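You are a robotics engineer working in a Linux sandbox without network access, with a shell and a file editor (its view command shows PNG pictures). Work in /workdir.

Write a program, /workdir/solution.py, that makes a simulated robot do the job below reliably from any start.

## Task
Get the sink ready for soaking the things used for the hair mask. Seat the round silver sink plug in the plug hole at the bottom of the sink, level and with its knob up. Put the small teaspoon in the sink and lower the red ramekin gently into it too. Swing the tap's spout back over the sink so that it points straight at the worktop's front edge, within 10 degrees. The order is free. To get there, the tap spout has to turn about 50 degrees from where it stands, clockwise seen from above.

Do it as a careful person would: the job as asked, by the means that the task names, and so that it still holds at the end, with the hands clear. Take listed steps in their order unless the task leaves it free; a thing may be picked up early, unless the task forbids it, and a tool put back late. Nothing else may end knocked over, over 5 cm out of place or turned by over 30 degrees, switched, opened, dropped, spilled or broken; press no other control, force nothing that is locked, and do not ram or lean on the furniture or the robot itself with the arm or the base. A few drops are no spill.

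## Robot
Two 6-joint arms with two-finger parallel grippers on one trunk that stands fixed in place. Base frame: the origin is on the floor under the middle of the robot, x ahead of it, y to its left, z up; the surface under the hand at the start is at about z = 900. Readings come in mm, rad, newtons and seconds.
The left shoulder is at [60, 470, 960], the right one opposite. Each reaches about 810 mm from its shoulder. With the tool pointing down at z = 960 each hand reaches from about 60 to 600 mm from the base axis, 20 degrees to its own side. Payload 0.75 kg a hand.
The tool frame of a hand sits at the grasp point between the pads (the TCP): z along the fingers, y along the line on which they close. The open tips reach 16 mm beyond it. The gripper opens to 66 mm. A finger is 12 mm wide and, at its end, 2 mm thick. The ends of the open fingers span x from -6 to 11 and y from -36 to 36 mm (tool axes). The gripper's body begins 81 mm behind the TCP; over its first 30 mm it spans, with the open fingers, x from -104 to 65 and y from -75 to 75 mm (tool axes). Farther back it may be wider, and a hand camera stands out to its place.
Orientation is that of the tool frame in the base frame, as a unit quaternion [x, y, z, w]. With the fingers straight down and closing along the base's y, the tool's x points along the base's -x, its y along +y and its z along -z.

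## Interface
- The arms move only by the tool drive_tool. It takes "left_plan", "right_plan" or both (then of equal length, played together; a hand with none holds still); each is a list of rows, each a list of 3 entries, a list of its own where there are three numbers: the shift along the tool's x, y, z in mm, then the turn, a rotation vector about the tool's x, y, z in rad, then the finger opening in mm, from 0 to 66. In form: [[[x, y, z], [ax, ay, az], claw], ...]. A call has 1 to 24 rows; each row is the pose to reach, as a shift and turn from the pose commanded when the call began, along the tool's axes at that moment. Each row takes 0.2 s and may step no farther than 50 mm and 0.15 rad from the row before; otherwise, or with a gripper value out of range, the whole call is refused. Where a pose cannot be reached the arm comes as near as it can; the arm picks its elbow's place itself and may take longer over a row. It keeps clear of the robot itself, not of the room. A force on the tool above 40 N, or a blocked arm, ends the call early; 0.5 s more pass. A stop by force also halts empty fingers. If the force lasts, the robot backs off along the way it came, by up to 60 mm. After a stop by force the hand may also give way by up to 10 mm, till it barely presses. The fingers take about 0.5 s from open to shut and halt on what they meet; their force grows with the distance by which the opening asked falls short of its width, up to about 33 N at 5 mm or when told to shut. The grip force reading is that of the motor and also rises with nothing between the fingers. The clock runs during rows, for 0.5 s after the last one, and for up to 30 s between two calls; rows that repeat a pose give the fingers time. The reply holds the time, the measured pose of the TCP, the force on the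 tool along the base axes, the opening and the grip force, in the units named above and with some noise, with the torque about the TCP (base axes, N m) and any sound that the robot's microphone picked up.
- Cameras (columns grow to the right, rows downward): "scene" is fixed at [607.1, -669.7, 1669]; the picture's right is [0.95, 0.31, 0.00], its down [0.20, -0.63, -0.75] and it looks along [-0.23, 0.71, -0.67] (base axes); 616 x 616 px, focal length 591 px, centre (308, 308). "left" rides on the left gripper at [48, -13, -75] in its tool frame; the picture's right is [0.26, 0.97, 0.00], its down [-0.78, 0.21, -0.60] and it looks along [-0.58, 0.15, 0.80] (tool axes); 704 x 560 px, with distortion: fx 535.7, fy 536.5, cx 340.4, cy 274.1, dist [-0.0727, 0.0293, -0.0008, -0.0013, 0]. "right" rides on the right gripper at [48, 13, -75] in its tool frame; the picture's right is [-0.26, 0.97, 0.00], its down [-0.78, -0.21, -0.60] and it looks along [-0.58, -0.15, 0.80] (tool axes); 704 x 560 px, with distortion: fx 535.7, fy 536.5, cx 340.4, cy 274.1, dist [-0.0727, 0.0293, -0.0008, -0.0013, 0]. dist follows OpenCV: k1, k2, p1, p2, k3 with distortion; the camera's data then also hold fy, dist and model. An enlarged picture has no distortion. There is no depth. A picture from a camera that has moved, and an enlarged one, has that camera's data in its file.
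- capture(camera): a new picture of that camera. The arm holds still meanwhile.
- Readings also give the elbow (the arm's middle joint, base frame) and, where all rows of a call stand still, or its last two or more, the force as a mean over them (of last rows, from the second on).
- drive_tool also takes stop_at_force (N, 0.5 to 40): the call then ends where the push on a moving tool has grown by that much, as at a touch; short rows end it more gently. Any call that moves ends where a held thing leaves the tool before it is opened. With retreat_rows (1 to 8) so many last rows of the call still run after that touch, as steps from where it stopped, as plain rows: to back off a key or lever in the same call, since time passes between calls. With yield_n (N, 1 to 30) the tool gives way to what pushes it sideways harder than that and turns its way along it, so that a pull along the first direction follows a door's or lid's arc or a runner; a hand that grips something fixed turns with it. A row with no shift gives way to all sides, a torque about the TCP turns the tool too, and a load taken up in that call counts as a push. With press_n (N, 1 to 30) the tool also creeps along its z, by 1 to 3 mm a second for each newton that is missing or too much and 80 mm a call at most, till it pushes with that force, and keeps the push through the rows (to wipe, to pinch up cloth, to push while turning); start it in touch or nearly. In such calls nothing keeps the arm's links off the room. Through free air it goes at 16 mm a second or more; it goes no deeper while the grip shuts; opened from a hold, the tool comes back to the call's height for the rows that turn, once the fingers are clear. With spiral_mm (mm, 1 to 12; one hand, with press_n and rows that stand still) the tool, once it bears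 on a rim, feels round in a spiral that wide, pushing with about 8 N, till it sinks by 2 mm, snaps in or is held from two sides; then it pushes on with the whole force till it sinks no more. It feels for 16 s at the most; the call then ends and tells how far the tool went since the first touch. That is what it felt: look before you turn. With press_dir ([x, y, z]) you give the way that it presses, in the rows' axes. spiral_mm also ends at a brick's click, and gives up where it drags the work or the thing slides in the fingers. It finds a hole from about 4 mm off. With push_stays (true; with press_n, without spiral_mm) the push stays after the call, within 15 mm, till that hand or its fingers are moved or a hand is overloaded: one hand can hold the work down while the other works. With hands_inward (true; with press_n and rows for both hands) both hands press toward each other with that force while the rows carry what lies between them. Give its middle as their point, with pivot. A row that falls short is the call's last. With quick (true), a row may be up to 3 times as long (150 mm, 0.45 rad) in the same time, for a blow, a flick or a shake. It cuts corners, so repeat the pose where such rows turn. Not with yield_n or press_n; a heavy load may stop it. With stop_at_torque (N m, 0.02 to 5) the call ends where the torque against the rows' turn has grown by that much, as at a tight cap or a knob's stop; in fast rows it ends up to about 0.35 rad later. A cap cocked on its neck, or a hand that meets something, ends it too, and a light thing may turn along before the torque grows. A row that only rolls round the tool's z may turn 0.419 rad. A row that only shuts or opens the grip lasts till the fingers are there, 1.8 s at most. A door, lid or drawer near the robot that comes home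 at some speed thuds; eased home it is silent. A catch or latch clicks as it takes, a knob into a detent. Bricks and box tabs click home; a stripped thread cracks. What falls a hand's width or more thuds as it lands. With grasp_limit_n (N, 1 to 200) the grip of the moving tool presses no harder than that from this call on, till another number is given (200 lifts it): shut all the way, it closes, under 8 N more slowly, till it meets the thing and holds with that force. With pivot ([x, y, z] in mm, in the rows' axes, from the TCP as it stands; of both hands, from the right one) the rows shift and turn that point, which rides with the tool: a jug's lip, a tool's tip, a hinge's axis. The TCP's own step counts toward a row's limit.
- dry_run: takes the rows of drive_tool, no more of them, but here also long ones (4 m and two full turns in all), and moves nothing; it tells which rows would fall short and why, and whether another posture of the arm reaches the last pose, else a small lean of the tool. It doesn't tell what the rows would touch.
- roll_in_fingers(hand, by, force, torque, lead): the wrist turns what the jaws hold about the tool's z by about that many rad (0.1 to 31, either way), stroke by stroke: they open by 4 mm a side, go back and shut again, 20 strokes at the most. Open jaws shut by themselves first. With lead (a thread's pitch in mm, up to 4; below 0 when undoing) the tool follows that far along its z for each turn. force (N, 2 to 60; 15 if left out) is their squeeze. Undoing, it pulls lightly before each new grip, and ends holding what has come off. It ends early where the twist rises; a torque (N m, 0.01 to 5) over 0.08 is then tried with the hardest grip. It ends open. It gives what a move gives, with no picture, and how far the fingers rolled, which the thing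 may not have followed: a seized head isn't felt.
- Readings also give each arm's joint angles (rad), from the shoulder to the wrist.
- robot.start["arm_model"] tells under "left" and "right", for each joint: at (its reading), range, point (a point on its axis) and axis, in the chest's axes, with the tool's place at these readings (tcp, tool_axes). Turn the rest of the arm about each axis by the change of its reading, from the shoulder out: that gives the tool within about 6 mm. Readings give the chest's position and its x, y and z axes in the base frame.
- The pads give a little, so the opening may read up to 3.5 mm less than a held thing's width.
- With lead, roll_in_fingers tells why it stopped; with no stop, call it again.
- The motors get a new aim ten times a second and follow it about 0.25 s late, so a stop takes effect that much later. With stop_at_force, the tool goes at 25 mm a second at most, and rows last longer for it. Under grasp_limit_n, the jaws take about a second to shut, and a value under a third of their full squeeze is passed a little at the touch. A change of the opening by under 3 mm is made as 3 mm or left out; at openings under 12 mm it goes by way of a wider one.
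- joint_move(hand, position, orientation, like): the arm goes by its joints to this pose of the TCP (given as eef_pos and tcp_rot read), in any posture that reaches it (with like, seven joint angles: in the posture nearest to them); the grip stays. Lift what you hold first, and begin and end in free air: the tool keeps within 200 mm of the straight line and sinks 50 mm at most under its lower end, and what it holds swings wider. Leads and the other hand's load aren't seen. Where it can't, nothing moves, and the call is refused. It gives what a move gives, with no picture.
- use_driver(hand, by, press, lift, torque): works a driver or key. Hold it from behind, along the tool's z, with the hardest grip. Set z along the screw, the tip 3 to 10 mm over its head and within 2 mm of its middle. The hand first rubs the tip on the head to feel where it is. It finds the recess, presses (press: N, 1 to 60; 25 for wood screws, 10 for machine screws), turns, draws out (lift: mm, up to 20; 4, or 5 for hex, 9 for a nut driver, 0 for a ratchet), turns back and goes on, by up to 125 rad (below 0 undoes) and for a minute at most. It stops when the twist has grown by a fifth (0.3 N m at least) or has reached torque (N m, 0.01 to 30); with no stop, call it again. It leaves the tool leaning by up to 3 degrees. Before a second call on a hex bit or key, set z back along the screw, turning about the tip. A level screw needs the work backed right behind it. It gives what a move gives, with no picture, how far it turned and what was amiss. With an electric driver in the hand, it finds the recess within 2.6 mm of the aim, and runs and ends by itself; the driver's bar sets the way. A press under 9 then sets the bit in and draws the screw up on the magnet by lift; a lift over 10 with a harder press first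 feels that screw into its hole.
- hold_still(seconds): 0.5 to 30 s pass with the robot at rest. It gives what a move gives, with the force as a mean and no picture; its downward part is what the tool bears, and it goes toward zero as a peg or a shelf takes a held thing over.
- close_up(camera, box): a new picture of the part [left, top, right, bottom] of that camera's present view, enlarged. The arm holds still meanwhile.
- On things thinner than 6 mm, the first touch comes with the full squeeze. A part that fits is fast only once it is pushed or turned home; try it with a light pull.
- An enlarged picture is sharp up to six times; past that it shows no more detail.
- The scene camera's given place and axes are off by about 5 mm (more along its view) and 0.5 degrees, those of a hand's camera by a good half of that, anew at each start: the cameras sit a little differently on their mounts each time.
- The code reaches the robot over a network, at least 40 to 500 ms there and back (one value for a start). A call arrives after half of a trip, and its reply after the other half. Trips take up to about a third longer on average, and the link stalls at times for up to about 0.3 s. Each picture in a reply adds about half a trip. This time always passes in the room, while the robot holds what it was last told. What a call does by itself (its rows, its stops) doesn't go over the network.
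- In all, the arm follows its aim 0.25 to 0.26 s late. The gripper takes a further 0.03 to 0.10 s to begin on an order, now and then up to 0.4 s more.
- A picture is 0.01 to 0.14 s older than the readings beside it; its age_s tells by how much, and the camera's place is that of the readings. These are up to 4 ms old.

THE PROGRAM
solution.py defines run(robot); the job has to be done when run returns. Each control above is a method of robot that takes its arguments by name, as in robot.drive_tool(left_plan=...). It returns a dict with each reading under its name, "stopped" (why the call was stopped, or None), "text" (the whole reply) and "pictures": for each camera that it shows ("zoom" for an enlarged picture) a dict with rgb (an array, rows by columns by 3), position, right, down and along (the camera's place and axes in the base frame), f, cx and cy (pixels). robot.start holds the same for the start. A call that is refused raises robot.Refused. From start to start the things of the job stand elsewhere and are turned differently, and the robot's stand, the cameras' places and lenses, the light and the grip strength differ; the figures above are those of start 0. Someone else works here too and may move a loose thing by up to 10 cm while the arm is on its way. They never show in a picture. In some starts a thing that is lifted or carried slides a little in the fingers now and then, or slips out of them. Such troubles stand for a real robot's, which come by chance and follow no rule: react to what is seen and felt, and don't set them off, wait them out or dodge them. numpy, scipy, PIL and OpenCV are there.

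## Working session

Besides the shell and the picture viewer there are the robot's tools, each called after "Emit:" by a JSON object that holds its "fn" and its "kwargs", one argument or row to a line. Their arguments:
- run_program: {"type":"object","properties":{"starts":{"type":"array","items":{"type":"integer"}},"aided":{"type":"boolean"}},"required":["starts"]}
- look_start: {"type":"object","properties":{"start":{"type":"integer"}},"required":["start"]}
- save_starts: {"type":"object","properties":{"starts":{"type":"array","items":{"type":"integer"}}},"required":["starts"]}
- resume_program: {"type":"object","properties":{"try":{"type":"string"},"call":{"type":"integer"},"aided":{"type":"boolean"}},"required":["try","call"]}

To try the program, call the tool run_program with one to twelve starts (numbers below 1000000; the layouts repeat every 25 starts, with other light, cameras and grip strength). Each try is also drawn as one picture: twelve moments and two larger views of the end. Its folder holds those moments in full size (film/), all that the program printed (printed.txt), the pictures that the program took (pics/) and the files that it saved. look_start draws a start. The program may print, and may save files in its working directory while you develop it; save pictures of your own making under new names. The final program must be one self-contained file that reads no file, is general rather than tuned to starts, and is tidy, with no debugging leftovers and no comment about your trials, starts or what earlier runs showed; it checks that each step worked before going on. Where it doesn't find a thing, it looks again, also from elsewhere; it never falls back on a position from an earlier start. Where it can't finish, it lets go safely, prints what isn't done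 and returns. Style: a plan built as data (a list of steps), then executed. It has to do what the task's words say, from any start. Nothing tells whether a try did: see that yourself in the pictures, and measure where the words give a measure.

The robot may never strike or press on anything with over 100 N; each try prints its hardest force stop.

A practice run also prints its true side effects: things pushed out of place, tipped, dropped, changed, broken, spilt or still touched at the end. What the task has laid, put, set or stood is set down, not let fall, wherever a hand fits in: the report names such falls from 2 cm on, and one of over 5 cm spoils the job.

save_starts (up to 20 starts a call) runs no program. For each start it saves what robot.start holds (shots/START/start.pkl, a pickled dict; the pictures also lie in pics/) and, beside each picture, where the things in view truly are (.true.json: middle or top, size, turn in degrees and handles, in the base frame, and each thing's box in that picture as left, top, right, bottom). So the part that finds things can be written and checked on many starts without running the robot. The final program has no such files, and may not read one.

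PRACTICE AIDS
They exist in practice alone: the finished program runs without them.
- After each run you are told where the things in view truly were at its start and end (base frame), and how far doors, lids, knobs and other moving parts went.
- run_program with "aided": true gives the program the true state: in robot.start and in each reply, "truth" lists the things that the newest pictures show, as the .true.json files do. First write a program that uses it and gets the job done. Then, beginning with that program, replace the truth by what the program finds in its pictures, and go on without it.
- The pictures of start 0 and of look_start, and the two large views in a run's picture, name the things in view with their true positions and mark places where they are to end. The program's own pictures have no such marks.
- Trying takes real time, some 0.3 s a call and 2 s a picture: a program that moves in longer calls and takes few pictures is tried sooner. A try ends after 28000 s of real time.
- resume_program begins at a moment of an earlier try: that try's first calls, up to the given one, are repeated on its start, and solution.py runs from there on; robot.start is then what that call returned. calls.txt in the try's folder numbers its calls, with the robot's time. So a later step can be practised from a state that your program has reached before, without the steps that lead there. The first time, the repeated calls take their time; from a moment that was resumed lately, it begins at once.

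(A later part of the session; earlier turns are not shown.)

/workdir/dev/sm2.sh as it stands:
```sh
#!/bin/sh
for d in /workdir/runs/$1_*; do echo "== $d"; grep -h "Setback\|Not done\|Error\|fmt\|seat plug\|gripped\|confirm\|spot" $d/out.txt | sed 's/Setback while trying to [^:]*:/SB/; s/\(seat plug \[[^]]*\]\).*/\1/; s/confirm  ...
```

```bash
cd /workdir && sh dev/sm2.sh 034
```

```text
== /workdir/runs/034_start0
[22] c plug 272 77 0.84;[35] g plug 19.0 y 59 t -30;[39] DROP [-126. -33. 250.] 54;[40] SB dropped;[79] c plug 376 -102 0.24;[98] c OP 369 -105 5.02 0.39;[103] c OP 402 451 4.65 0.26;[107] c OP 383 253 2.06 0.28;[119] c OP 384 -104 0.38 0.41;[126] c OP 446 249 1.65 0.86;[173] drew OP [-59. 8. -1.];[177] c OP 432 256 1.58 0.85;[181] c OP 435 253 1.42 0.83;[181] SB the OP is out of reach;[185] c OP 435 253 1.41 0.86;[230] drew OP [-68. 3. -1.];[234] c OP 449 224 4.42 0.16;[234] SB the OP is not where it was brought;[238] c OP 450 226 4.43 0.16;[250] c OP 372 -106 5.47 0.36;[255] c OP 420 268 1.27 0.87;[297] drew OP [-77. 0. -2.];[301] c OP 414 275 1.15 0.88;[305] c OP 416 273 1.17 0.83;[305] SB the OP is out of reach;[309] c OP 415 270 1.02 0.84;[352] drew OP [-81. -4. -0.];[356] c OP 409 275 0.48 0.83;[360] c OP 408 272 0.37 0.87;[369] g OP 18.4 y 47 t -30;[369] spot [-120. 50. 0.] 20;[370] SB it slipped out of the fingers;[375] Not done: seat the plug in the plug hole;
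== /workdir/runs/034_start1
[22] c plug 275 146 0.89;[32] g plug 19.4 y 0 t -30;[36] DROP [-142. 78. 250.] 50;[37] SB dropped;[91] c OP 292 -106 5.43 0.44;[96] c OP 365 532 3.06 0.32;[102] c OP 389 117 5.97 0.36;[109] c OP 292 -105 0.40;[120] c OP 544 358 0.84;[133] g OP 16.5 y -76 t 0;[133] spot [-75. 110. 0.] -91;[171] c plug 499 389 0.87;[185] g plug 19.2 y 0 t 20;[214] seat plug [-4.5 1. 0. ];[225] g plug 19.0 y 0 t 20;[256] seat plug [ 1.5 -0.5 0. ];
== /workdir/runs/034_start2
[22] c plug 283 165 0.85;[37] g plug 19.4 y 1 t -30;[42] DROP [-165. -71. 250.] 58;[43] SB dropped;[99] c OP 356 535 3.13 0.32;[108] c OP 341 -125 6.08 0.33;[112] c OP 337 -116 4.74 0.33;[120] c OP 402 204 0.93 0.88;[149] drew OP [-110. -26. 3.];[151] c OP 401 202 0.93 0.82;[155] c OP 402 205 0.89;[155] SB the OP is out of reach;[159] c OP 402 205 0.94 0.88;[205] drew OP [-108. -23. 4.];[207] c OP 409 221 0.72 0.86;[211] c OP 410 224 0.89;[211] SB the OP is out of reach;[215] c OP 410 224 0.82 0.88;[262] drew OP [-93. -13. 3.];[264] c OP 412 243 0.89 0.86;[268] c OP 416 243 0.83 0.82;[268] SB the OP is out of reach;[272] c OP 415 243 0.83 0.83;[315] drew OP [-82. -5. 5.];[319] c OP 408 249 1.03 0.73;[323] c OP 409 245 0.56 0.87;[335] g OP 19.7 y 68 t -30;[335] spot [-120. -55. 0.] 37;[371] c plug 451 227 0.91;[383] g plug 19.4 y -89 t 20;[413] seat plug [-3.5 1. 0. ];
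== /workdir/runs/034_start3
[22] c plug 323 128 0.80;[34] g plug 19.1 y 40 t -30;[38] DROP [-113. -13. 250.] 66;[39] SB dropped;[96] c OP 446 124 5.18 0.38;[101] c OP 410 469 5.08 0.29;[125] SB the OP was not found;[182] c OP 446 124 5.24 0.38;[187] c OP 477 522 3.27 0.30;[211] SB the OP was not found;[268] c OP 446 124 5.24 0.42;[273] c OP 478 517 3.18 0.29;[297] SB the OP was not found;[354] c OP 444 126 5.14 0.37;[359] c OP 478 520 3.18 0.28;[383] SB the OP was not found;[386] Not done: seat the plug in the plug hole;
== /workdir/runs/034_start6
[22] c plug 261 130 0.81;[24] c plug 262 130 0.84;[36] g plug 19.2 y 0 t -30;[40] DROP [-120. -80. 250.] 48;[41] SB dropped;[62] c plug 541 279 0.32;[75] c plug 537 281 0.40;[82] c plug 364 -80 0.25;[106] c OP 370 531 3.19 0.30;[115] c OP 359 -53 -0.01 0.56;[117] c OP 354 -57 0.47;[128] c OP 529 282 4.66 0.76;[130] c OP 528 282 4.56 0.86;[134] SB the OP is not where it was;[140] c OP 528 281 4.63 0.86;[144] SB the OP is not where it was;[150] c OP 528 281 4.62 0.87;[154] SB the OP is not where it was;[160] c OP 528 281 4.61 0.86;[164] SB the OP is not where it was;[168] Not done: seat the plug in the plug hole;
== /workdir/runs/034_start8
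[22] c plug 335 199 0.87;[34] g plug 19.6 y 1 t -30;[38] DROP [-130. 45. 250.] 48;[39] SB dropped;[97] c OP 448 534 0.43;[105] c OP 453 117 5.79 0.36;[110] c OP 403 -124 5.75 0.44;[115] c OP 405 -126 -0.09 0.49;[124] c OP 469 526 3.76 0.85;[124] SB the OP is out of reach;[128] c OP 470 527 3.69 0.85;[128] SB the OP is out of reach;[132] c OP 470 527 3.71 0.84;[132] SB the OP is out of reach;[136] c OP 470 528 3.73 0.83;[136] SB the OP is out of reach;[139] Not done: seat the plug in the plug hole;
```

```bash
cd /workdir && ls dev runs | head -120 && wc -l dev/main.py dev/main_v27.py && cat dev/mk.sh && grep -n "^def \|^class \|^    def " dev/main.py
```

```text
dev:
aided1.py
base.py
base2.py
e_spout.py
e_spout2.py
e_spout3.py
hook.py
lg.py
main.py
main_v18.py
main_v24.py
main_v25.py
main_v26.py
main_v27.py
mk.sh
mont.py
ov.py
p.py
quiet.py
reach.py
rect.py
show.py
sm.sh
sm2.sh
t1.py
t_drop.py
t_drop2.py
t_drop3.py
t_drop4.py
t_f1.py
t_f2.py
t_res.py
t_resume13.py
t_spout.py
vis.py

runs:
003_start0
004_start5
005_start0
006_start13
006_start18
006_start19
006_start3
007_start3
008_start19
008_start3
009_start3
010_start3
011_start3
012_start0
012_start18
012_start28
013_start18
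014_start1
014_start2
014_start4
014_start5
014_start6
014_start7
015_start10
015_start14
015_start16
015_start17
015_start2
015_start20
015_start22
015_start5
016_start11
016_start17
016_start22
016_start24
016_start5
016_start9
017_start10
017_start11
017_start12
017_start14
017_start15
017_start16
017_start8
017_start9
018_start13
018_start17
018_start19
018_start20
018_start21
018_start22
018_start23
018_start24
018_start36
018_start39
019_start11
019_start13
019_start17
019_start20
020_start13
021_start1
021_start12
021_start4
021_start8
022_start1
022_start22
022_start3
023_start3
023_start8
024_start40
024_start41
024_start42
024_start43
024_start44
024_start45
024_start46
024_start47
024_start48
024_start49
024_start50
024_start51
025_start11
  1227 dev/main.py
  1118 dev/main_v27.py
  2345 total
#!/bin/sh
cd /workdir && cat dev/main.py dev/hook.py > solution.py && python3 -c "import ast;ast.parse(open('solution.py').read())" && echo ok
64:class Setback(Exception):
68:class Lost(Setback):
74:def about_z(angle):
78:def pointing(yaw, tilt=0.0):
83:def wrap(angle):
87:def bearing(vector):
91:def apart(a, b):
96:def level_pose(point, yaw=0.0):
100:def at_height(point, z):
104:def slid_to_height(pose, eye, z):
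109:def rolled(pose, angle, height):
115:def top_of(pose, height):
120:def outline(points, count, closed=False, girth=0.0):
127:    def at(s):
136:def ring(radius, z, count):
141:def frame(box, z, count):
146:def overturned(shape):
173:class Thing:
210:def best_of(findings):
215:def sample(image, uv):
220:def edge_map(rgb):
233:def edge_field(edges, clear, blur):
240:class View:
243:    def __init__(self, picture):
254:    def project(self, points):
264:    def hide(self, points):
269:    def trace(self, shape, poses):
280:    def match(self, shape, poses, blur, least=0.45):
291:    def fit(self, shape, pose, spread, least=0.45):
307:    def search(self, shape, middle, half, yaws, scales, count, step=1.25, least=0.6):
341:    def sift(self, shape, middle, half, yaws, count):
354:    def redness(self, pose):
360:    def likeness(self, thing, pose):
367:    def edge_on(self, points, face):
372:    def fits(self, thing, middle, half, yaws=ALL_ROUND):
387:    def find(self, thing, middle, half):
392:    def find_part(self, thing, middle, half):
400:class Hand:
403:    def __init__(self, robot, side):
413:    def read(self, reply):
419:    def heading(self, point):
422:    def reaches(self, point, axes, stretch=0.0):
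433:    def facing(self, point):
438:    def attitude(self, point, axes):
443:    def within_reach(self, point, axes):
449:    def drive(self, poses):
471:    def move(self, point, axes=None, step=36.0):
483:    def nudge(self, shift, step=12.0):
486:    def settle(self, point, across=1.5, height=2.5):
496:    def rise(self, z):
503:    def travel(self, point, axes):
513:    def steer_down(self, point):
521:    def feel_down(self, expected):
538:    def ease_off(self, press=0.0):
544:    def drag(self, way):
550:    def set_gap(self, gap):
555:    def grip(self, widths):
564:    def look(self):
575:    def calibrate(self, view):
594:    def viewpoint(self, point, distance, axes):
601:class Sink:
602:    def __init__(self, hole, yaw):
606:    def point(self, x, y, z=0.0):
609:    def local(self, points):
612:    def inside(self, points, box):
617:    def holds(self, pose):
620:    def support(self, pose):
624:    def beneath(self, point):
628:    def behind_edge(self, pose):
631:    def spout(self, angle, points):
635:    def clearance(self, point, axes):
646:class Hold:
655:class Job:
656:    def __init__(self, robot):
666:    def scene(self):
669:    def scene_close_up(self, scene, point, size):
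679:    def look_at(self, hand, point, distance, tilts=UPRIGHT):
689:    def look_for(self, hand, thing, point, distance, half):
700:    def fit_hole(self, view, half):
705:    def hide_empty_hole(self, view):
711:    def find_sink(self):
729:    def find_hole(self):
738:    def worktop_patches(self):
743:    def survey(self, things):
755:    def hand_for(self, thing, pose):
758:    def confirm(self, thing, half=70):
770:    def scan(self, thing, patches):
784:    def locate(self, thing):
801:    def park(self, hand):
807:    def make_room(self, worker):
813:    def grip_place(hand, thing, pose, yaw, tilt):
820:    def grasp(self, hand, thing, pose):
838:    def remeasure(self, hand, thing, half):
854:    def pick(self, hand, thing):
889:    def carry_height(self, thing, start, end):
898:    def carry(self, hold, target, yaw):
922:    def note_set_down(self, thing, pose):
926:    def tip_over(self, hand, pose):
937:    def check_hold(hold):
943:    def free_spot(self, hold):
969:    def hand_across(self, thing):
980:    def draw_out(self, thing):
1003:    def fetch(self, thing):
1015:    def fetch_plug(self):
1026:    def take_plug(self):
1037:    def plug_offset(self):
1053:    def seat_plug(self):
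1068:    def check_plug(self):
1073:    def put_in_sink(self, thing):
1083:    def view_spout(self, aslant):
1100:    def measure_spout(self):
1110:    def turn_spout(self):
1138:    def swing_spout(self):
1147:    def give_up_hold(self):
1162:    def let_go(self):
1181:class Step:
1202:def attempt(job, step):
1216:def run(robot):
```

```bash
cd /workdir && sed -n 1,140p dev/main.py
```

```text
"""Get the sink ready for soaking: plug in its hole, teaspoon and red ramekin in the
sink, spout pointing at the worktop's front edge.

Things are found by laying their outlines over the edges in a picture. The hand
cameras measure them relative to the fingers, and touch tells when they are set down.
Lengths are in mm and angles in rad. A pose is [x, y, z, tilt x, tilt y, yaw].
"""
import itertools
from contextlib import suppress
from dataclasses import dataclass, replace

import cv2
import numpy as np
from scipy.spatial.transform import Rotation

rad = np.radians
UP = np.array([0.0, 0.0, 1.0])

WORKTOP_Z = 900.0
TRAVEL_Z = WORKTOP_Z + 90       # the empty hand passes over everything on the worktop
OPEN = 66.0
HAND_LENGTH = 200.0             # from the wrist to the TCP
LINK_LENGTH = 303.0             # of the upper arm and of the forearm
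WRIST_REACH = 572.0             # from the shoulder, with the elbow still bent
MAX_LEAN = 1.28                 # of the upper arm from upright, short of the shoulder's stop
WRIST_BEND = (0.25, 2.1)        # a straight wrist would flip over

# The sink, measured from its plug hole: x towards the tap, y to the left.
SINK_DEPTH = 170.0
FLANGE = (-255, 250, -265, 265)
BOWL = (-213, 153, -225, 225)
FLOOR = (-205, 145, -217, 217)
FRONT_EDGE = -350.0
TAP_PIVOT = np.array([205.0, 0.0, 410.0])   # on the tap's axis, as high as the spout is gripped
SPOUT_RADIUS = 190.0
SPOUT_WIDTH = (12, 30)          # the openings that tell a good hold
SPOUT_DEPTH = 6.0               # held this far behind the TCP, since it rolls along the pads as it turns
SPOUT_TURN = rad(50)            # as the task gives it

PLUG_SEATED = 4.5               # a plug farther than this from the hole's middle is set again
PLUG_CREEP = 2.4                # how far the soft wrist carries the plug outward while pressing it down
PLUG_SLANT = rad(41.5)          # of its disc, when it lies on its back
SPOUT_STRAIGHT = rad(6)
ALL_ROUND = rad(np.arange(0, 360, 4))
UPRIGHT = (0, 10, 20, 30, 40)   # the tool's tilts for a look, in degrees, the best first
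STEEP = (-25, -12, 0, 10)       # the same for looking down past the sink's front wall
OFF_THE_WALL = (0, -10, -20, -30)   # further tilts for taking a thing that lies near that wall
SPOON_ROLL = 0.35               # the teaspoon may lie rolled to one side on its bowl
SCALES = (0.92, 0.96, 1, 1.04, 1.08)    # a round thing may be this much nearer or farther than thought

# The gripper in its tool frame: the edges of the fingertips (x, z) and the hull of its body.
NEAR_FINGER = [(19.7, -14.4), (8.8, 16.5), (0.1, 16.5), (-1.7, 0.5)]
FAR_FINGER = [(-4.7, 2.4), (-1.0, 17.0), (8.4, 16.5), (14.6, -4.0)]
FINGER_PARTS = [
    [(-2, 0, 18), (10, 0, 18), (10, 4, 18), (-2, 4, 18),
     (33, 0, -45), (-14, 0, -45), (-14, 26, -45), (30, 20, -45)],
    [(33, 1, -45), (29, 1, -40), (29, 30, -40), (10, 30, -40), (10, 1, -40)],
]
HULL = np.array([(x, s * y, z) for s in (-1, 1) for x, y, z in [
    (4, 37, 16), (-15, 55, -50), (30, 55, -50), (-20, 75, -81), (35, 75, -81), (67, 25, -80),
    (-104, 22, -95), (-120, 22, -130), (-85, 22, -148), (-30, 30, -200), (30, 30, -200)]], float)


class Setback(Exception):
    """A move or a check failed; the step may be tried again."""


class Lost(Setback):
    """A thing shows nowhere."""


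# ---------------------------------------------------------------- geometry

def about_z(angle):
    return Rotation.from_rotvec(angle * UP).as_matrix()


def pointing(yaw, tilt=0.0):
    """The tool's axes: fingers down, then raised by tilt towards the heading yaw."""
    return about_z(yaw) @ Rotation.from_rotvec([0, -tilt, 0]).as_matrix() @ np.diag([-1.0, 1.0, -1.0])


def wrap(angle):
    return (angle + np.pi) % (2 * np.pi) - np.pi


def bearing(vector):
    return np.arctan2(vector[1], vector[0])


def apart(a, b):
    """The distance seen from above."""
    return float(np.hypot(a[0] - b[0], a[1] - b[1]))


def level_pose(point, yaw=0.0):
    return np.r_[point, 0.0, 0.0, yaw]


def at_height(point, z):
    return np.array([point[0], point[1], z])


def slid_to_height(pose, eye, z):
    """The pose slid along the line of sight to a known height."""
    return level_pose(eye + (pose[:3] - eye) * (z - eye[2]) / (pose[2] - eye[2]), pose[5])


def rolled(pose, angle, height):
    """A level pose turned by this angle about a lengthwise axis at this height."""
    tilt = angle * about_z(pose[5])[:, 0]
    return np.r_[pose[:3] - height * np.cross(tilt, UP), tilt[:2], pose[5]]


def top_of(pose, height):
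    """The point at this height on a thing's own upright axis."""
    return pose[:3] + Rotation.from_rotvec(pose[3:] * [1, 1, 0]).apply(height * UP)


def outline(points, count, closed=False, girth=0.0):
    """Rows of point, tangent and sideways offset, spaced evenly along a polyline."""
    points = np.array(points, float)
    if closed:
        points = np.vstack([points, points[:1]])
    along = np.r_[0, np.cumsum(np.linalg.norm(np.diff(points, axis=0), axis=1))]

    def at(s):
        return np.stack([np.interp(s, along, column) for column in points.T], 1)

    s = (np.arange(count) + 0.5) / count * along[-1]
    tangent = at(s + 1) - at(s - 1)
    tangent /= np.linalg.norm(tangent, axis=1, keepdims=True)
    return np.c_[at(s), tangent, np.full(count, girth)]


def ring(radius, z, count):
    a = np.linspace(0, 2 * np.pi, 120, endpoint=False)
    return outline(np.c_[radius * np.cos(a), radius * np.sin(a), np.full(len(a), z)], count, True)
```

```bash
cd /workdir && sed -n 140,400p dev/main.py
```

```text
def frame(box, z, count):
    x0, x1, y0, y1 = box
    return outline([(x0, y0, z), (x1, y0, z), (x1, y1, z), (x0, y1, z)], count, True)


def overturned(shape):
    """An outline of the plug as it lies on its knob and rim, with its raised side towards y."""
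    turn = Rotation.from_rotvec([np.pi + PLUG_SLANT, 0, 0])
    return np.c_[turn.apply(shape[:, :3]) + 26 * UP, turn.apply(shape[:, 3:6]), shape[:, 6]]


SINK_OUTLINE = np.vstack([frame(FLANGE, SINK_DEPTH + 2, 100), frame(BOWL, SINK_DEPTH + 2, 80)])
DRAIN_RIM = ring(45.5, 0.5, 70)
DRAIN_OUTLINE = np.vstack([DRAIN_RIM, ring(31, 0, 50), ring(20.5, 1.5, 40)])
PLUG_RIM, PLUG_KNOB = ring(34, 3.5, 70), ring(9.5, 23.5, 30)
PLUG_BORE = overturned(ring(5.3, 9, 30))    # in the middle of its dished underside
PLUG_UNDERSIDE = np.vstack([overturned(PLUG_RIM), overturned(ring(31.5, 0.5, 30)), PLUG_BORE])
TIPPING = [66 * np.array([0, -np.sin(a), np.cos(a) - 1]) for a in rad(range(5, 56, 5))]    # its rim's way down
SPOON_SIDE = np.array([(-70, 1.5, 2.5), (-67.3, 4.2, 2.5), (-42, 4.3, 2.3), (-11.4, 2.7, 7.8), (11.8, 1.7, 11.9),
                       (23.6, 2.4, 11.5), (26.7, 4.8, 10), (33, 11.5, 9.2), (45.3, 14.8, 8.4), (60.2, 11.8, 8.4),
                       (67.1, 6.8, 10.2), (70, 2.9, 9.8)])
SPOON_NECK = 9.0                # its height, where it is gripped
SPOON_OUTLINE = outline(np.vstack([SPOON_SIDE, SPOON_SIDE[::-1] * [1, -1, 1]]), 110, True)
SPOON_ENDS = SPOON_OUTLINE[np.abs(SPOON_OUTLINE[:, 4]) > 0.45]     # what no straight edge mimics
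SPOUT_AXIS = np.array([(0, 0, -130)]
                      + [(95 - 95 * np.cos(a), 0, 25 + 95 * np.sin(a)) for a in np.linspace(0, np.pi, 25)]
                      + [(SPOUT_RADIUS, 0, -25)])
SPOUT_OUTLINE = np.vstack([outline(SPOUT_AXIS, 70, girth=girth) for girth in (-10.3, 10.3)]
                          + [outline([(SPOUT_RADIUS, -9, -25), (SPOUT_RADIUS, 9, -25)], 6)])


@dataclass(frozen=True, eq=False)
class Thing:
    name: str
    outline: np.ndarray     # what is matched in a picture, from the middle of its foot
    contour: np.ndarray     # its most marked part, for the wide search
    footprint: tuple        # circles (x, radius) that cover it
    height: float
    spot: tuple             # its place on the sink's open floor, if that is free
    dimple: tuple           # where a fingertip can press on it to slide it along
    grip_point: tuple       # where the thing's foot lies from the fingertips, for a level left hand
    grip_width: tuple       # the openings that tell a good hold
    grip_gap: float         # the opening just before the grip
    hover: float            # how far before the grip the hand takes its close look
    leeway: float = 2.5     # how far the fingers may be off to the side there
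    tilts: tuple = (0, 7, 14, 20)   # of the tool when taking it, in degrees, the best first
    sag: float = 0.0        # how much lower it hangs once it is lifted
    press: float = 0.0      # how far the hand pushes on once it has set it down
    is_round: bool = True


PLUG = Thing("plug", np.vstack([PLUG_RIM, ring(27.5, 6, 30), PLUG_KNOB]), PLUG_RIM,
             footprint=((0, 34),), height=27, spot=(-90, 0), dimple=(0, 0, 27),
             grip_point=(0, 0, -13), grip_width=(15, 24), grip_gap=OPEN, hover=32, tilts=(20, 26), press=7)
FALLEN_PLUG = Thing("overturned plug", PLUG_UNDERSIDE, PLUG_UNDERSIDE[::2],
                    footprint=((0, 48),), height=47, spot=(-80, 0), dimple=(0, 0, 12),
                    grip_point=(0, -20, -28), grip_width=(3, 26), grip_gap=OPEN, hover=40, leeway=4, sag=30,
                    is_round=False)
SPOON = Thing("teaspoon", SPOON_OUTLINE, np.vstack([SPOON_OUTLINE[::3], SPOON_ENDS]),
              footprint=((-60, 12), (-25, 12), (15, 12), (50, 22)), height=14, spot=(-75, 125), dimple=(48, 0, 2),
              grip_point=(2, 0, 0), grip_width=(2.5, 12), grip_gap=24, hover=32, is_round=False)
RAMEKIN = Thing("red ramekin", ring(42.5, 45, 80), ring(42.5, 45, 60),
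                footprint=((0, 45),), height=46, spot=(-90, -115), dimple=(0, 0, 6),
                grip_point=(0, -42, -21), grip_width=(2.5, 12), grip_gap=44, hover=42, leeway=7)
DIMPLE = replace(PLUG, name="dimple", grip_point=(0, 0, 0), hover=55, tilts=(0, 10, 20))    # reached from any side


# ---------------------------------------------------------------- pictures

def best_of(findings):
    """The (pose, match) that matches best."""
    return max(findings, key=lambda finding: finding[1])


def sample(image, uv):
    uv = uv.astype(np.float32)
    return cv2.remap(image, uv[..., 0], uv[..., 1], cv2.INTER_LINEAR)


def edge_map(rgb):
    """Thin edges as vectors at twice their normal's angle, so that their polarity drops out."""
    image = cv2.GaussianBlur(np.log(rgb.astype(np.float32) + 25), (0, 0), 1.0)
    gx, gy = cv2.Sobel(image, -1, 1, 0) / 8, cv2.Sobel(image, -1, 0, 1) / 8
    a, b = (gx * gx - gy * gy).sum(2), 2 * (gx * gy).sum(2)
    energy, angle = np.hypot(a, b), 0.5 * np.arctan2(b, a)
    grid = np.dstack(np.meshgrid(np.arange(rgb.shape[1]), np.arange(rgb.shape[0])))
    step = np.dstack([np.cos(angle), np.sin(angle)])
    crest = (energy >= sample(energy, grid + step)) & (energy >= sample(energy, grid - step))
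    weight = crest / (energy + 8 * np.median(energy) + 1e-4)
    return np.dstack([a * weight, b * weight]).astype(np.float32)


def edge_field(edges, clear, blur):
    """Edges widened by blur, with the mask of what can be seen as a third layer."""
    field = cv2.GaussianBlur(edges * clear[..., None], (0, 0), blur) * (2.5 * blur)
    field *= (clear / np.maximum(np.hypot(field[..., 0], field[..., 1]), 1))[..., None]
    return np.dstack([field, clear]).astype(np.float32)


class View:
    """A picture with its camera."""

    def __init__(self, picture):
        self.rgb = np.ascontiguousarray(picture["rgb"])
        self.eye = np.array(picture["position"], float)
        axes = np.array([picture["right"], picture["down"], picture["along"]], float).T
        self.axes = Rotation.from_matrix(axes).as_matrix()
        self.focal = np.array([picture["f"], picture.get("fy") or picture["f"]], float)
        self.centre = np.array([picture["cx"], picture["cy"]], float) - 0.5
        self.dist = np.zeros(5) if picture.get("dist") is None else np.array(picture["dist"], float)
        self.clear = np.ones(self.rgb.shape[:2], np.float32)
        self.edges, self.fields = None, {}

    def project(self, points):
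        q = (points - self.eye) @ self.axes
        x, y = (np.clip(q[..., k] / np.maximum(q[..., 2], 1.0), -2, 2) for k in (0, 1))
        k1, k2, p1, p2, k3 = self.dist
        r2 = x * x + y * y
        gain = 1 + r2 * (k1 + r2 * (k2 + r2 * k3))
        u = x * gain + 2 * p1 * x * y + p2 * (r2 + 2 * x * x)
        v = y * gain + 2 * p2 * x * y + p1 * (r2 + 2 * y * y)
        return np.stack([u, v], -1) * self.focal + self.centre

    def hide(self, points):
        """Leave out the part of the picture that these points span."""
        cv2.fillConvexPoly(self.clear, cv2.convexHull(self.project(points).astype(np.int32)), 0)
        self.fields = {}

    def trace(self, shape, poses):
        """The pixels and normals of an outline, for each pose."""
        turn = Rotation.from_rotvec(poses[:, 3:] * [1, 1, 0]) * Rotation.from_rotvec(poses[:, 3:] * UP)
        turn = turn.as_matrix().transpose(0, 2, 1)
        points = shape[:, :3] @ turn + poses[:, None, :3]
        uv = self.project(points)
        normal = (self.project(points + shape[:, 3:6] @ turn) - uv)[..., ::-1] * [1, -1]
        normal /= np.linalg.norm(normal, axis=2, keepdims=True) + 1e-9
        depth = np.maximum((points - self.eye) @ self.axes[:, 2], 1)
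        return uv + normal * (shape[:, 6] * self.focal[0] / depth)[..., None], normal

    def match(self, shape, poses, blur, least=0.45):
        """How well the edges bear out each pose, up to 1; least is the share that should show."""
        if self.edges is None:
            self.edges = edge_map(self.rgb)
        if blur not in self.fields:
            self.fields[blur] = edge_field(self.edges, self.clear, blur)
        uv, n = self.trace(shape, poses)
        f = sample(self.fields[blur], uv)
        hit = f[..., 0] * (n[..., 0] ** 2 - n[..., 1] ** 2) + f[..., 1] * 2 * n[..., 0] * n[..., 1]
        return hit.mean(1) / np.maximum(f[..., 2].mean(1), least)

    def fit(self, shape, pose, spread, least=0.45):
        """The best pose nearby and its match; spread is (across, along the sight line, tilt, yaw)."""
        rng = np.random.default_rng(0)
        basis = np.eye(6)
        basis[:3, :3] = np.linalg.svd((pose[:3] + shape[:, 2].mean() * UP - self.eye)[None])[2][[1, 2, 0]]
        spread = np.array(spread, float)[[0, 0, 1, 2, 2, 3]] + 1e-6
        mean, cov = np.zeros(6), np.diag(spread ** 2)
        for blur in (5, 5, 3, 3, 3, 2, 2, 2, 1.2, 1.2, 1.2, 1.2):
            tries = mean + rng.standard_normal((300, 6)) @ np.linalg.cholesky(cov).T
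            value = self.match(shape, pose + tries @ basis, blur, least)
            best = tries[np.argsort(0.004 * ((tries / spread) ** 2).sum(1) - value)[:30]]
            cov = 0.35 * cov + 0.65 * (best - mean).T @ (best - mean) / len(best)
            mean = best.mean(0)
        pose = pose + mean @ basis
        return pose, float(self.match(shape, pose[None], 2, least)[0])

    def search(self, shape, middle, half, yaws, scales, count, step=1.25, least=0.6):
        """The likeliest level poses of a flat outline within half (x, y) of middle."""
        height = shape[:, 2].mean()
        rim = int((np.hypot(shape[:, 0], shape[:, 1]).max() * max(scales) + 3) / step) + 1
        xs, ys = (middle[k] + step * np.arange(-int(half[k] / step) - rim, int(half[k] / step) + rim + 1)
                  for k in (0, 1))
        plane = np.dstack(np.meshgrid(xs, ys) + (np.full((len(ys), len(xs)), middle[2] + height),))
        uv = self.project(plane)
        clear = cv2.erode((sample(self.clear, uv) > 0.99).astype(np.float32), np.ones((5, 5)))
        shrink = step * self.focal[0] / np.linalg.norm(middle - self.eye)
        above = sample(cv2.GaussianBlur(self.rgb, (0, 0), max(shrink / 3, 0.3)), uv)
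        layers = cv2.split(edge_field(edge_map(above), clear, 1.5))
        rows, columns = len(ys) - 2 * rim, len(xs) - 2 * rim
        best, choice = np.full((rows, columns), -1.0), np.ones((rows, columns, 2))
        for yaw, scale in itertools.product(yaws, scales):
            turn = about_z(yaw)[:2, :2].T
            cells = np.round(shape[:, :2] @ turn * scale / step).astype(int) + rim
            hit, seen = np.zeros((2, rows, columns), np.float32)
            for (i, j), angle in zip(cells, 2 * bearing((shape[:, 3:5] @ turn).T)):
                a, b, shown = (layer[j:j + rows, i:i + columns] for layer in layers)
                hit -= a * np.float32(np.cos(angle)) + b * np.float32(np.sin(angle))
                seen += shown
            value = hit / np.maximum(seen, least * len(shape))
            choice[value > best] = yaw, scale
            best = np.maximum(best, value)
        poses = []
        for _ in range(count):
            j, i = np.unravel_index(best.argmax(), best.shape)
            yaw, scale = choice[j, i]
            point = self.eye + (plane[j + rim, i + rim] - self.eye) / scale
            poses.append(level_pose(point - height * UP, yaw))
            cv2.circle(best, (int(i), int(j)), 8, -1, -1)
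        return poses

    def sift(self, shape, middle, half, yaws, count):
        """The same for the overturned plug, which is not flat and so has to be traced at every place."""
        step = 5 * np.linalg.norm(middle - self.eye) / self.focal[0]
        shifts = np.array([level_pose([x, y, 0]) for x, y in
                           itertools.product(*(np.arange(-reach, reach, step) for reach in half))])
        found = []
        for yaw in yaws:
            poses = level_pose(middle, yaw) + shifts
            face = about_z(yaw) @ [0, -np.sin(PLUG_SLANT), np.cos(PLUG_SLANT)]
            values = self.match(shape, poses, 5, least=0.6) * ~self.edge_on(poses[:, :3], face)
            found.append((poses[values.argmax()], values.max()))
        return [pose for pose, _ in sorted(found, key=lambda finding: -finding[1])[:count]]

    def redness(self, pose):
        """The share of a ramekin's outer wall, as it would stand at pose, that shows red."""
        wall = np.vstack([ring(r, z, 40) for r, z in ((44, 44), (44, 36), (43, 24), (42, 12))])
        colour = sample(self.rgb, self.trace(wall, pose[None])[0])[0].astype(float)
        return float(np.mean(colour[:, 0] > 2.3 * colour[:, 1] + 5))

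    def likeness(self, thing, pose):
        """How far the picture shows what tells this thing from others of its outline, up to 1."""
        if thing is RAMEKIN:
            return float(self.redness(pose) >= 0.1)
        marks, without = {SPOON: (SPOON_ENDS, 0.5), PLUG: (PLUG_KNOB, 0.5), FALLEN_PLUG: (PLUG_BORE, 0.85)}[thing]
        return min(1.0, without + float(self.match(marks, pose[None], 2)[0]))

    def edge_on(self, points, face):
        """Whether a flat thing that faces this way would show so narrow that any straight edge could mimic it."""
        sight = self.eye - points
        return sight @ face < 0.55 * np.linalg.norm(sight, axis=-1)

    def fits(self, thing, middle, half, yaws=ALL_ROUND):
        """The likeliest poses of a thing's outline within half (x, y) of middle, with their matches."""
        if thing.is_round:
            guesses = self.search(thing.contour, middle, half, (0,), SCALES, 3)
            spread = (1.5, 4, 0.03, 0)
        elif thing is FALLEN_PLUG:
            guesses = self.sift(thing.contour, middle, half, yaws[::3], 8)
            spread = (2, 4, 0.03, 0.1)
        else:
            guesses = self.search(thing.contour, middle, half, yaws, (1,), 3, least=0.5)
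            leaning = [rolled(guess, side * SPOON_ROLL, SPOON_NECK) for guess in guesses for side in (-1, 1)]
            guesses += [guess for guess in leaning if not self.edge_on(guess[:3], top_of(guess, 1) - guess[:3])]
            spread = (2, 2, 0.03, 0.03)
        return [self.fit(thing.outline, guess, spread) for guess in guesses]

    def find(self, thing, middle, half):
        """The best pose of a thing within half (x, y) of middle, and its match."""
        return best_of((pose, value * self.likeness(thing, pose))
                       for pose, value in self.fits(thing, middle, half))

    def find_part(self, thing, middle, half):
        """The same for a round thing that shows only in part, and so cannot tell its distance."""
        guesses = self.search(thing.contour, middle, half, (0,), (1,), 3)
        return best_of(self.fit(thing.outline, guess, (1.5, 1, 0.02, 0)) for guess in guesses)


# ---------------------------------------------------------------- one arm

class Hand:
```

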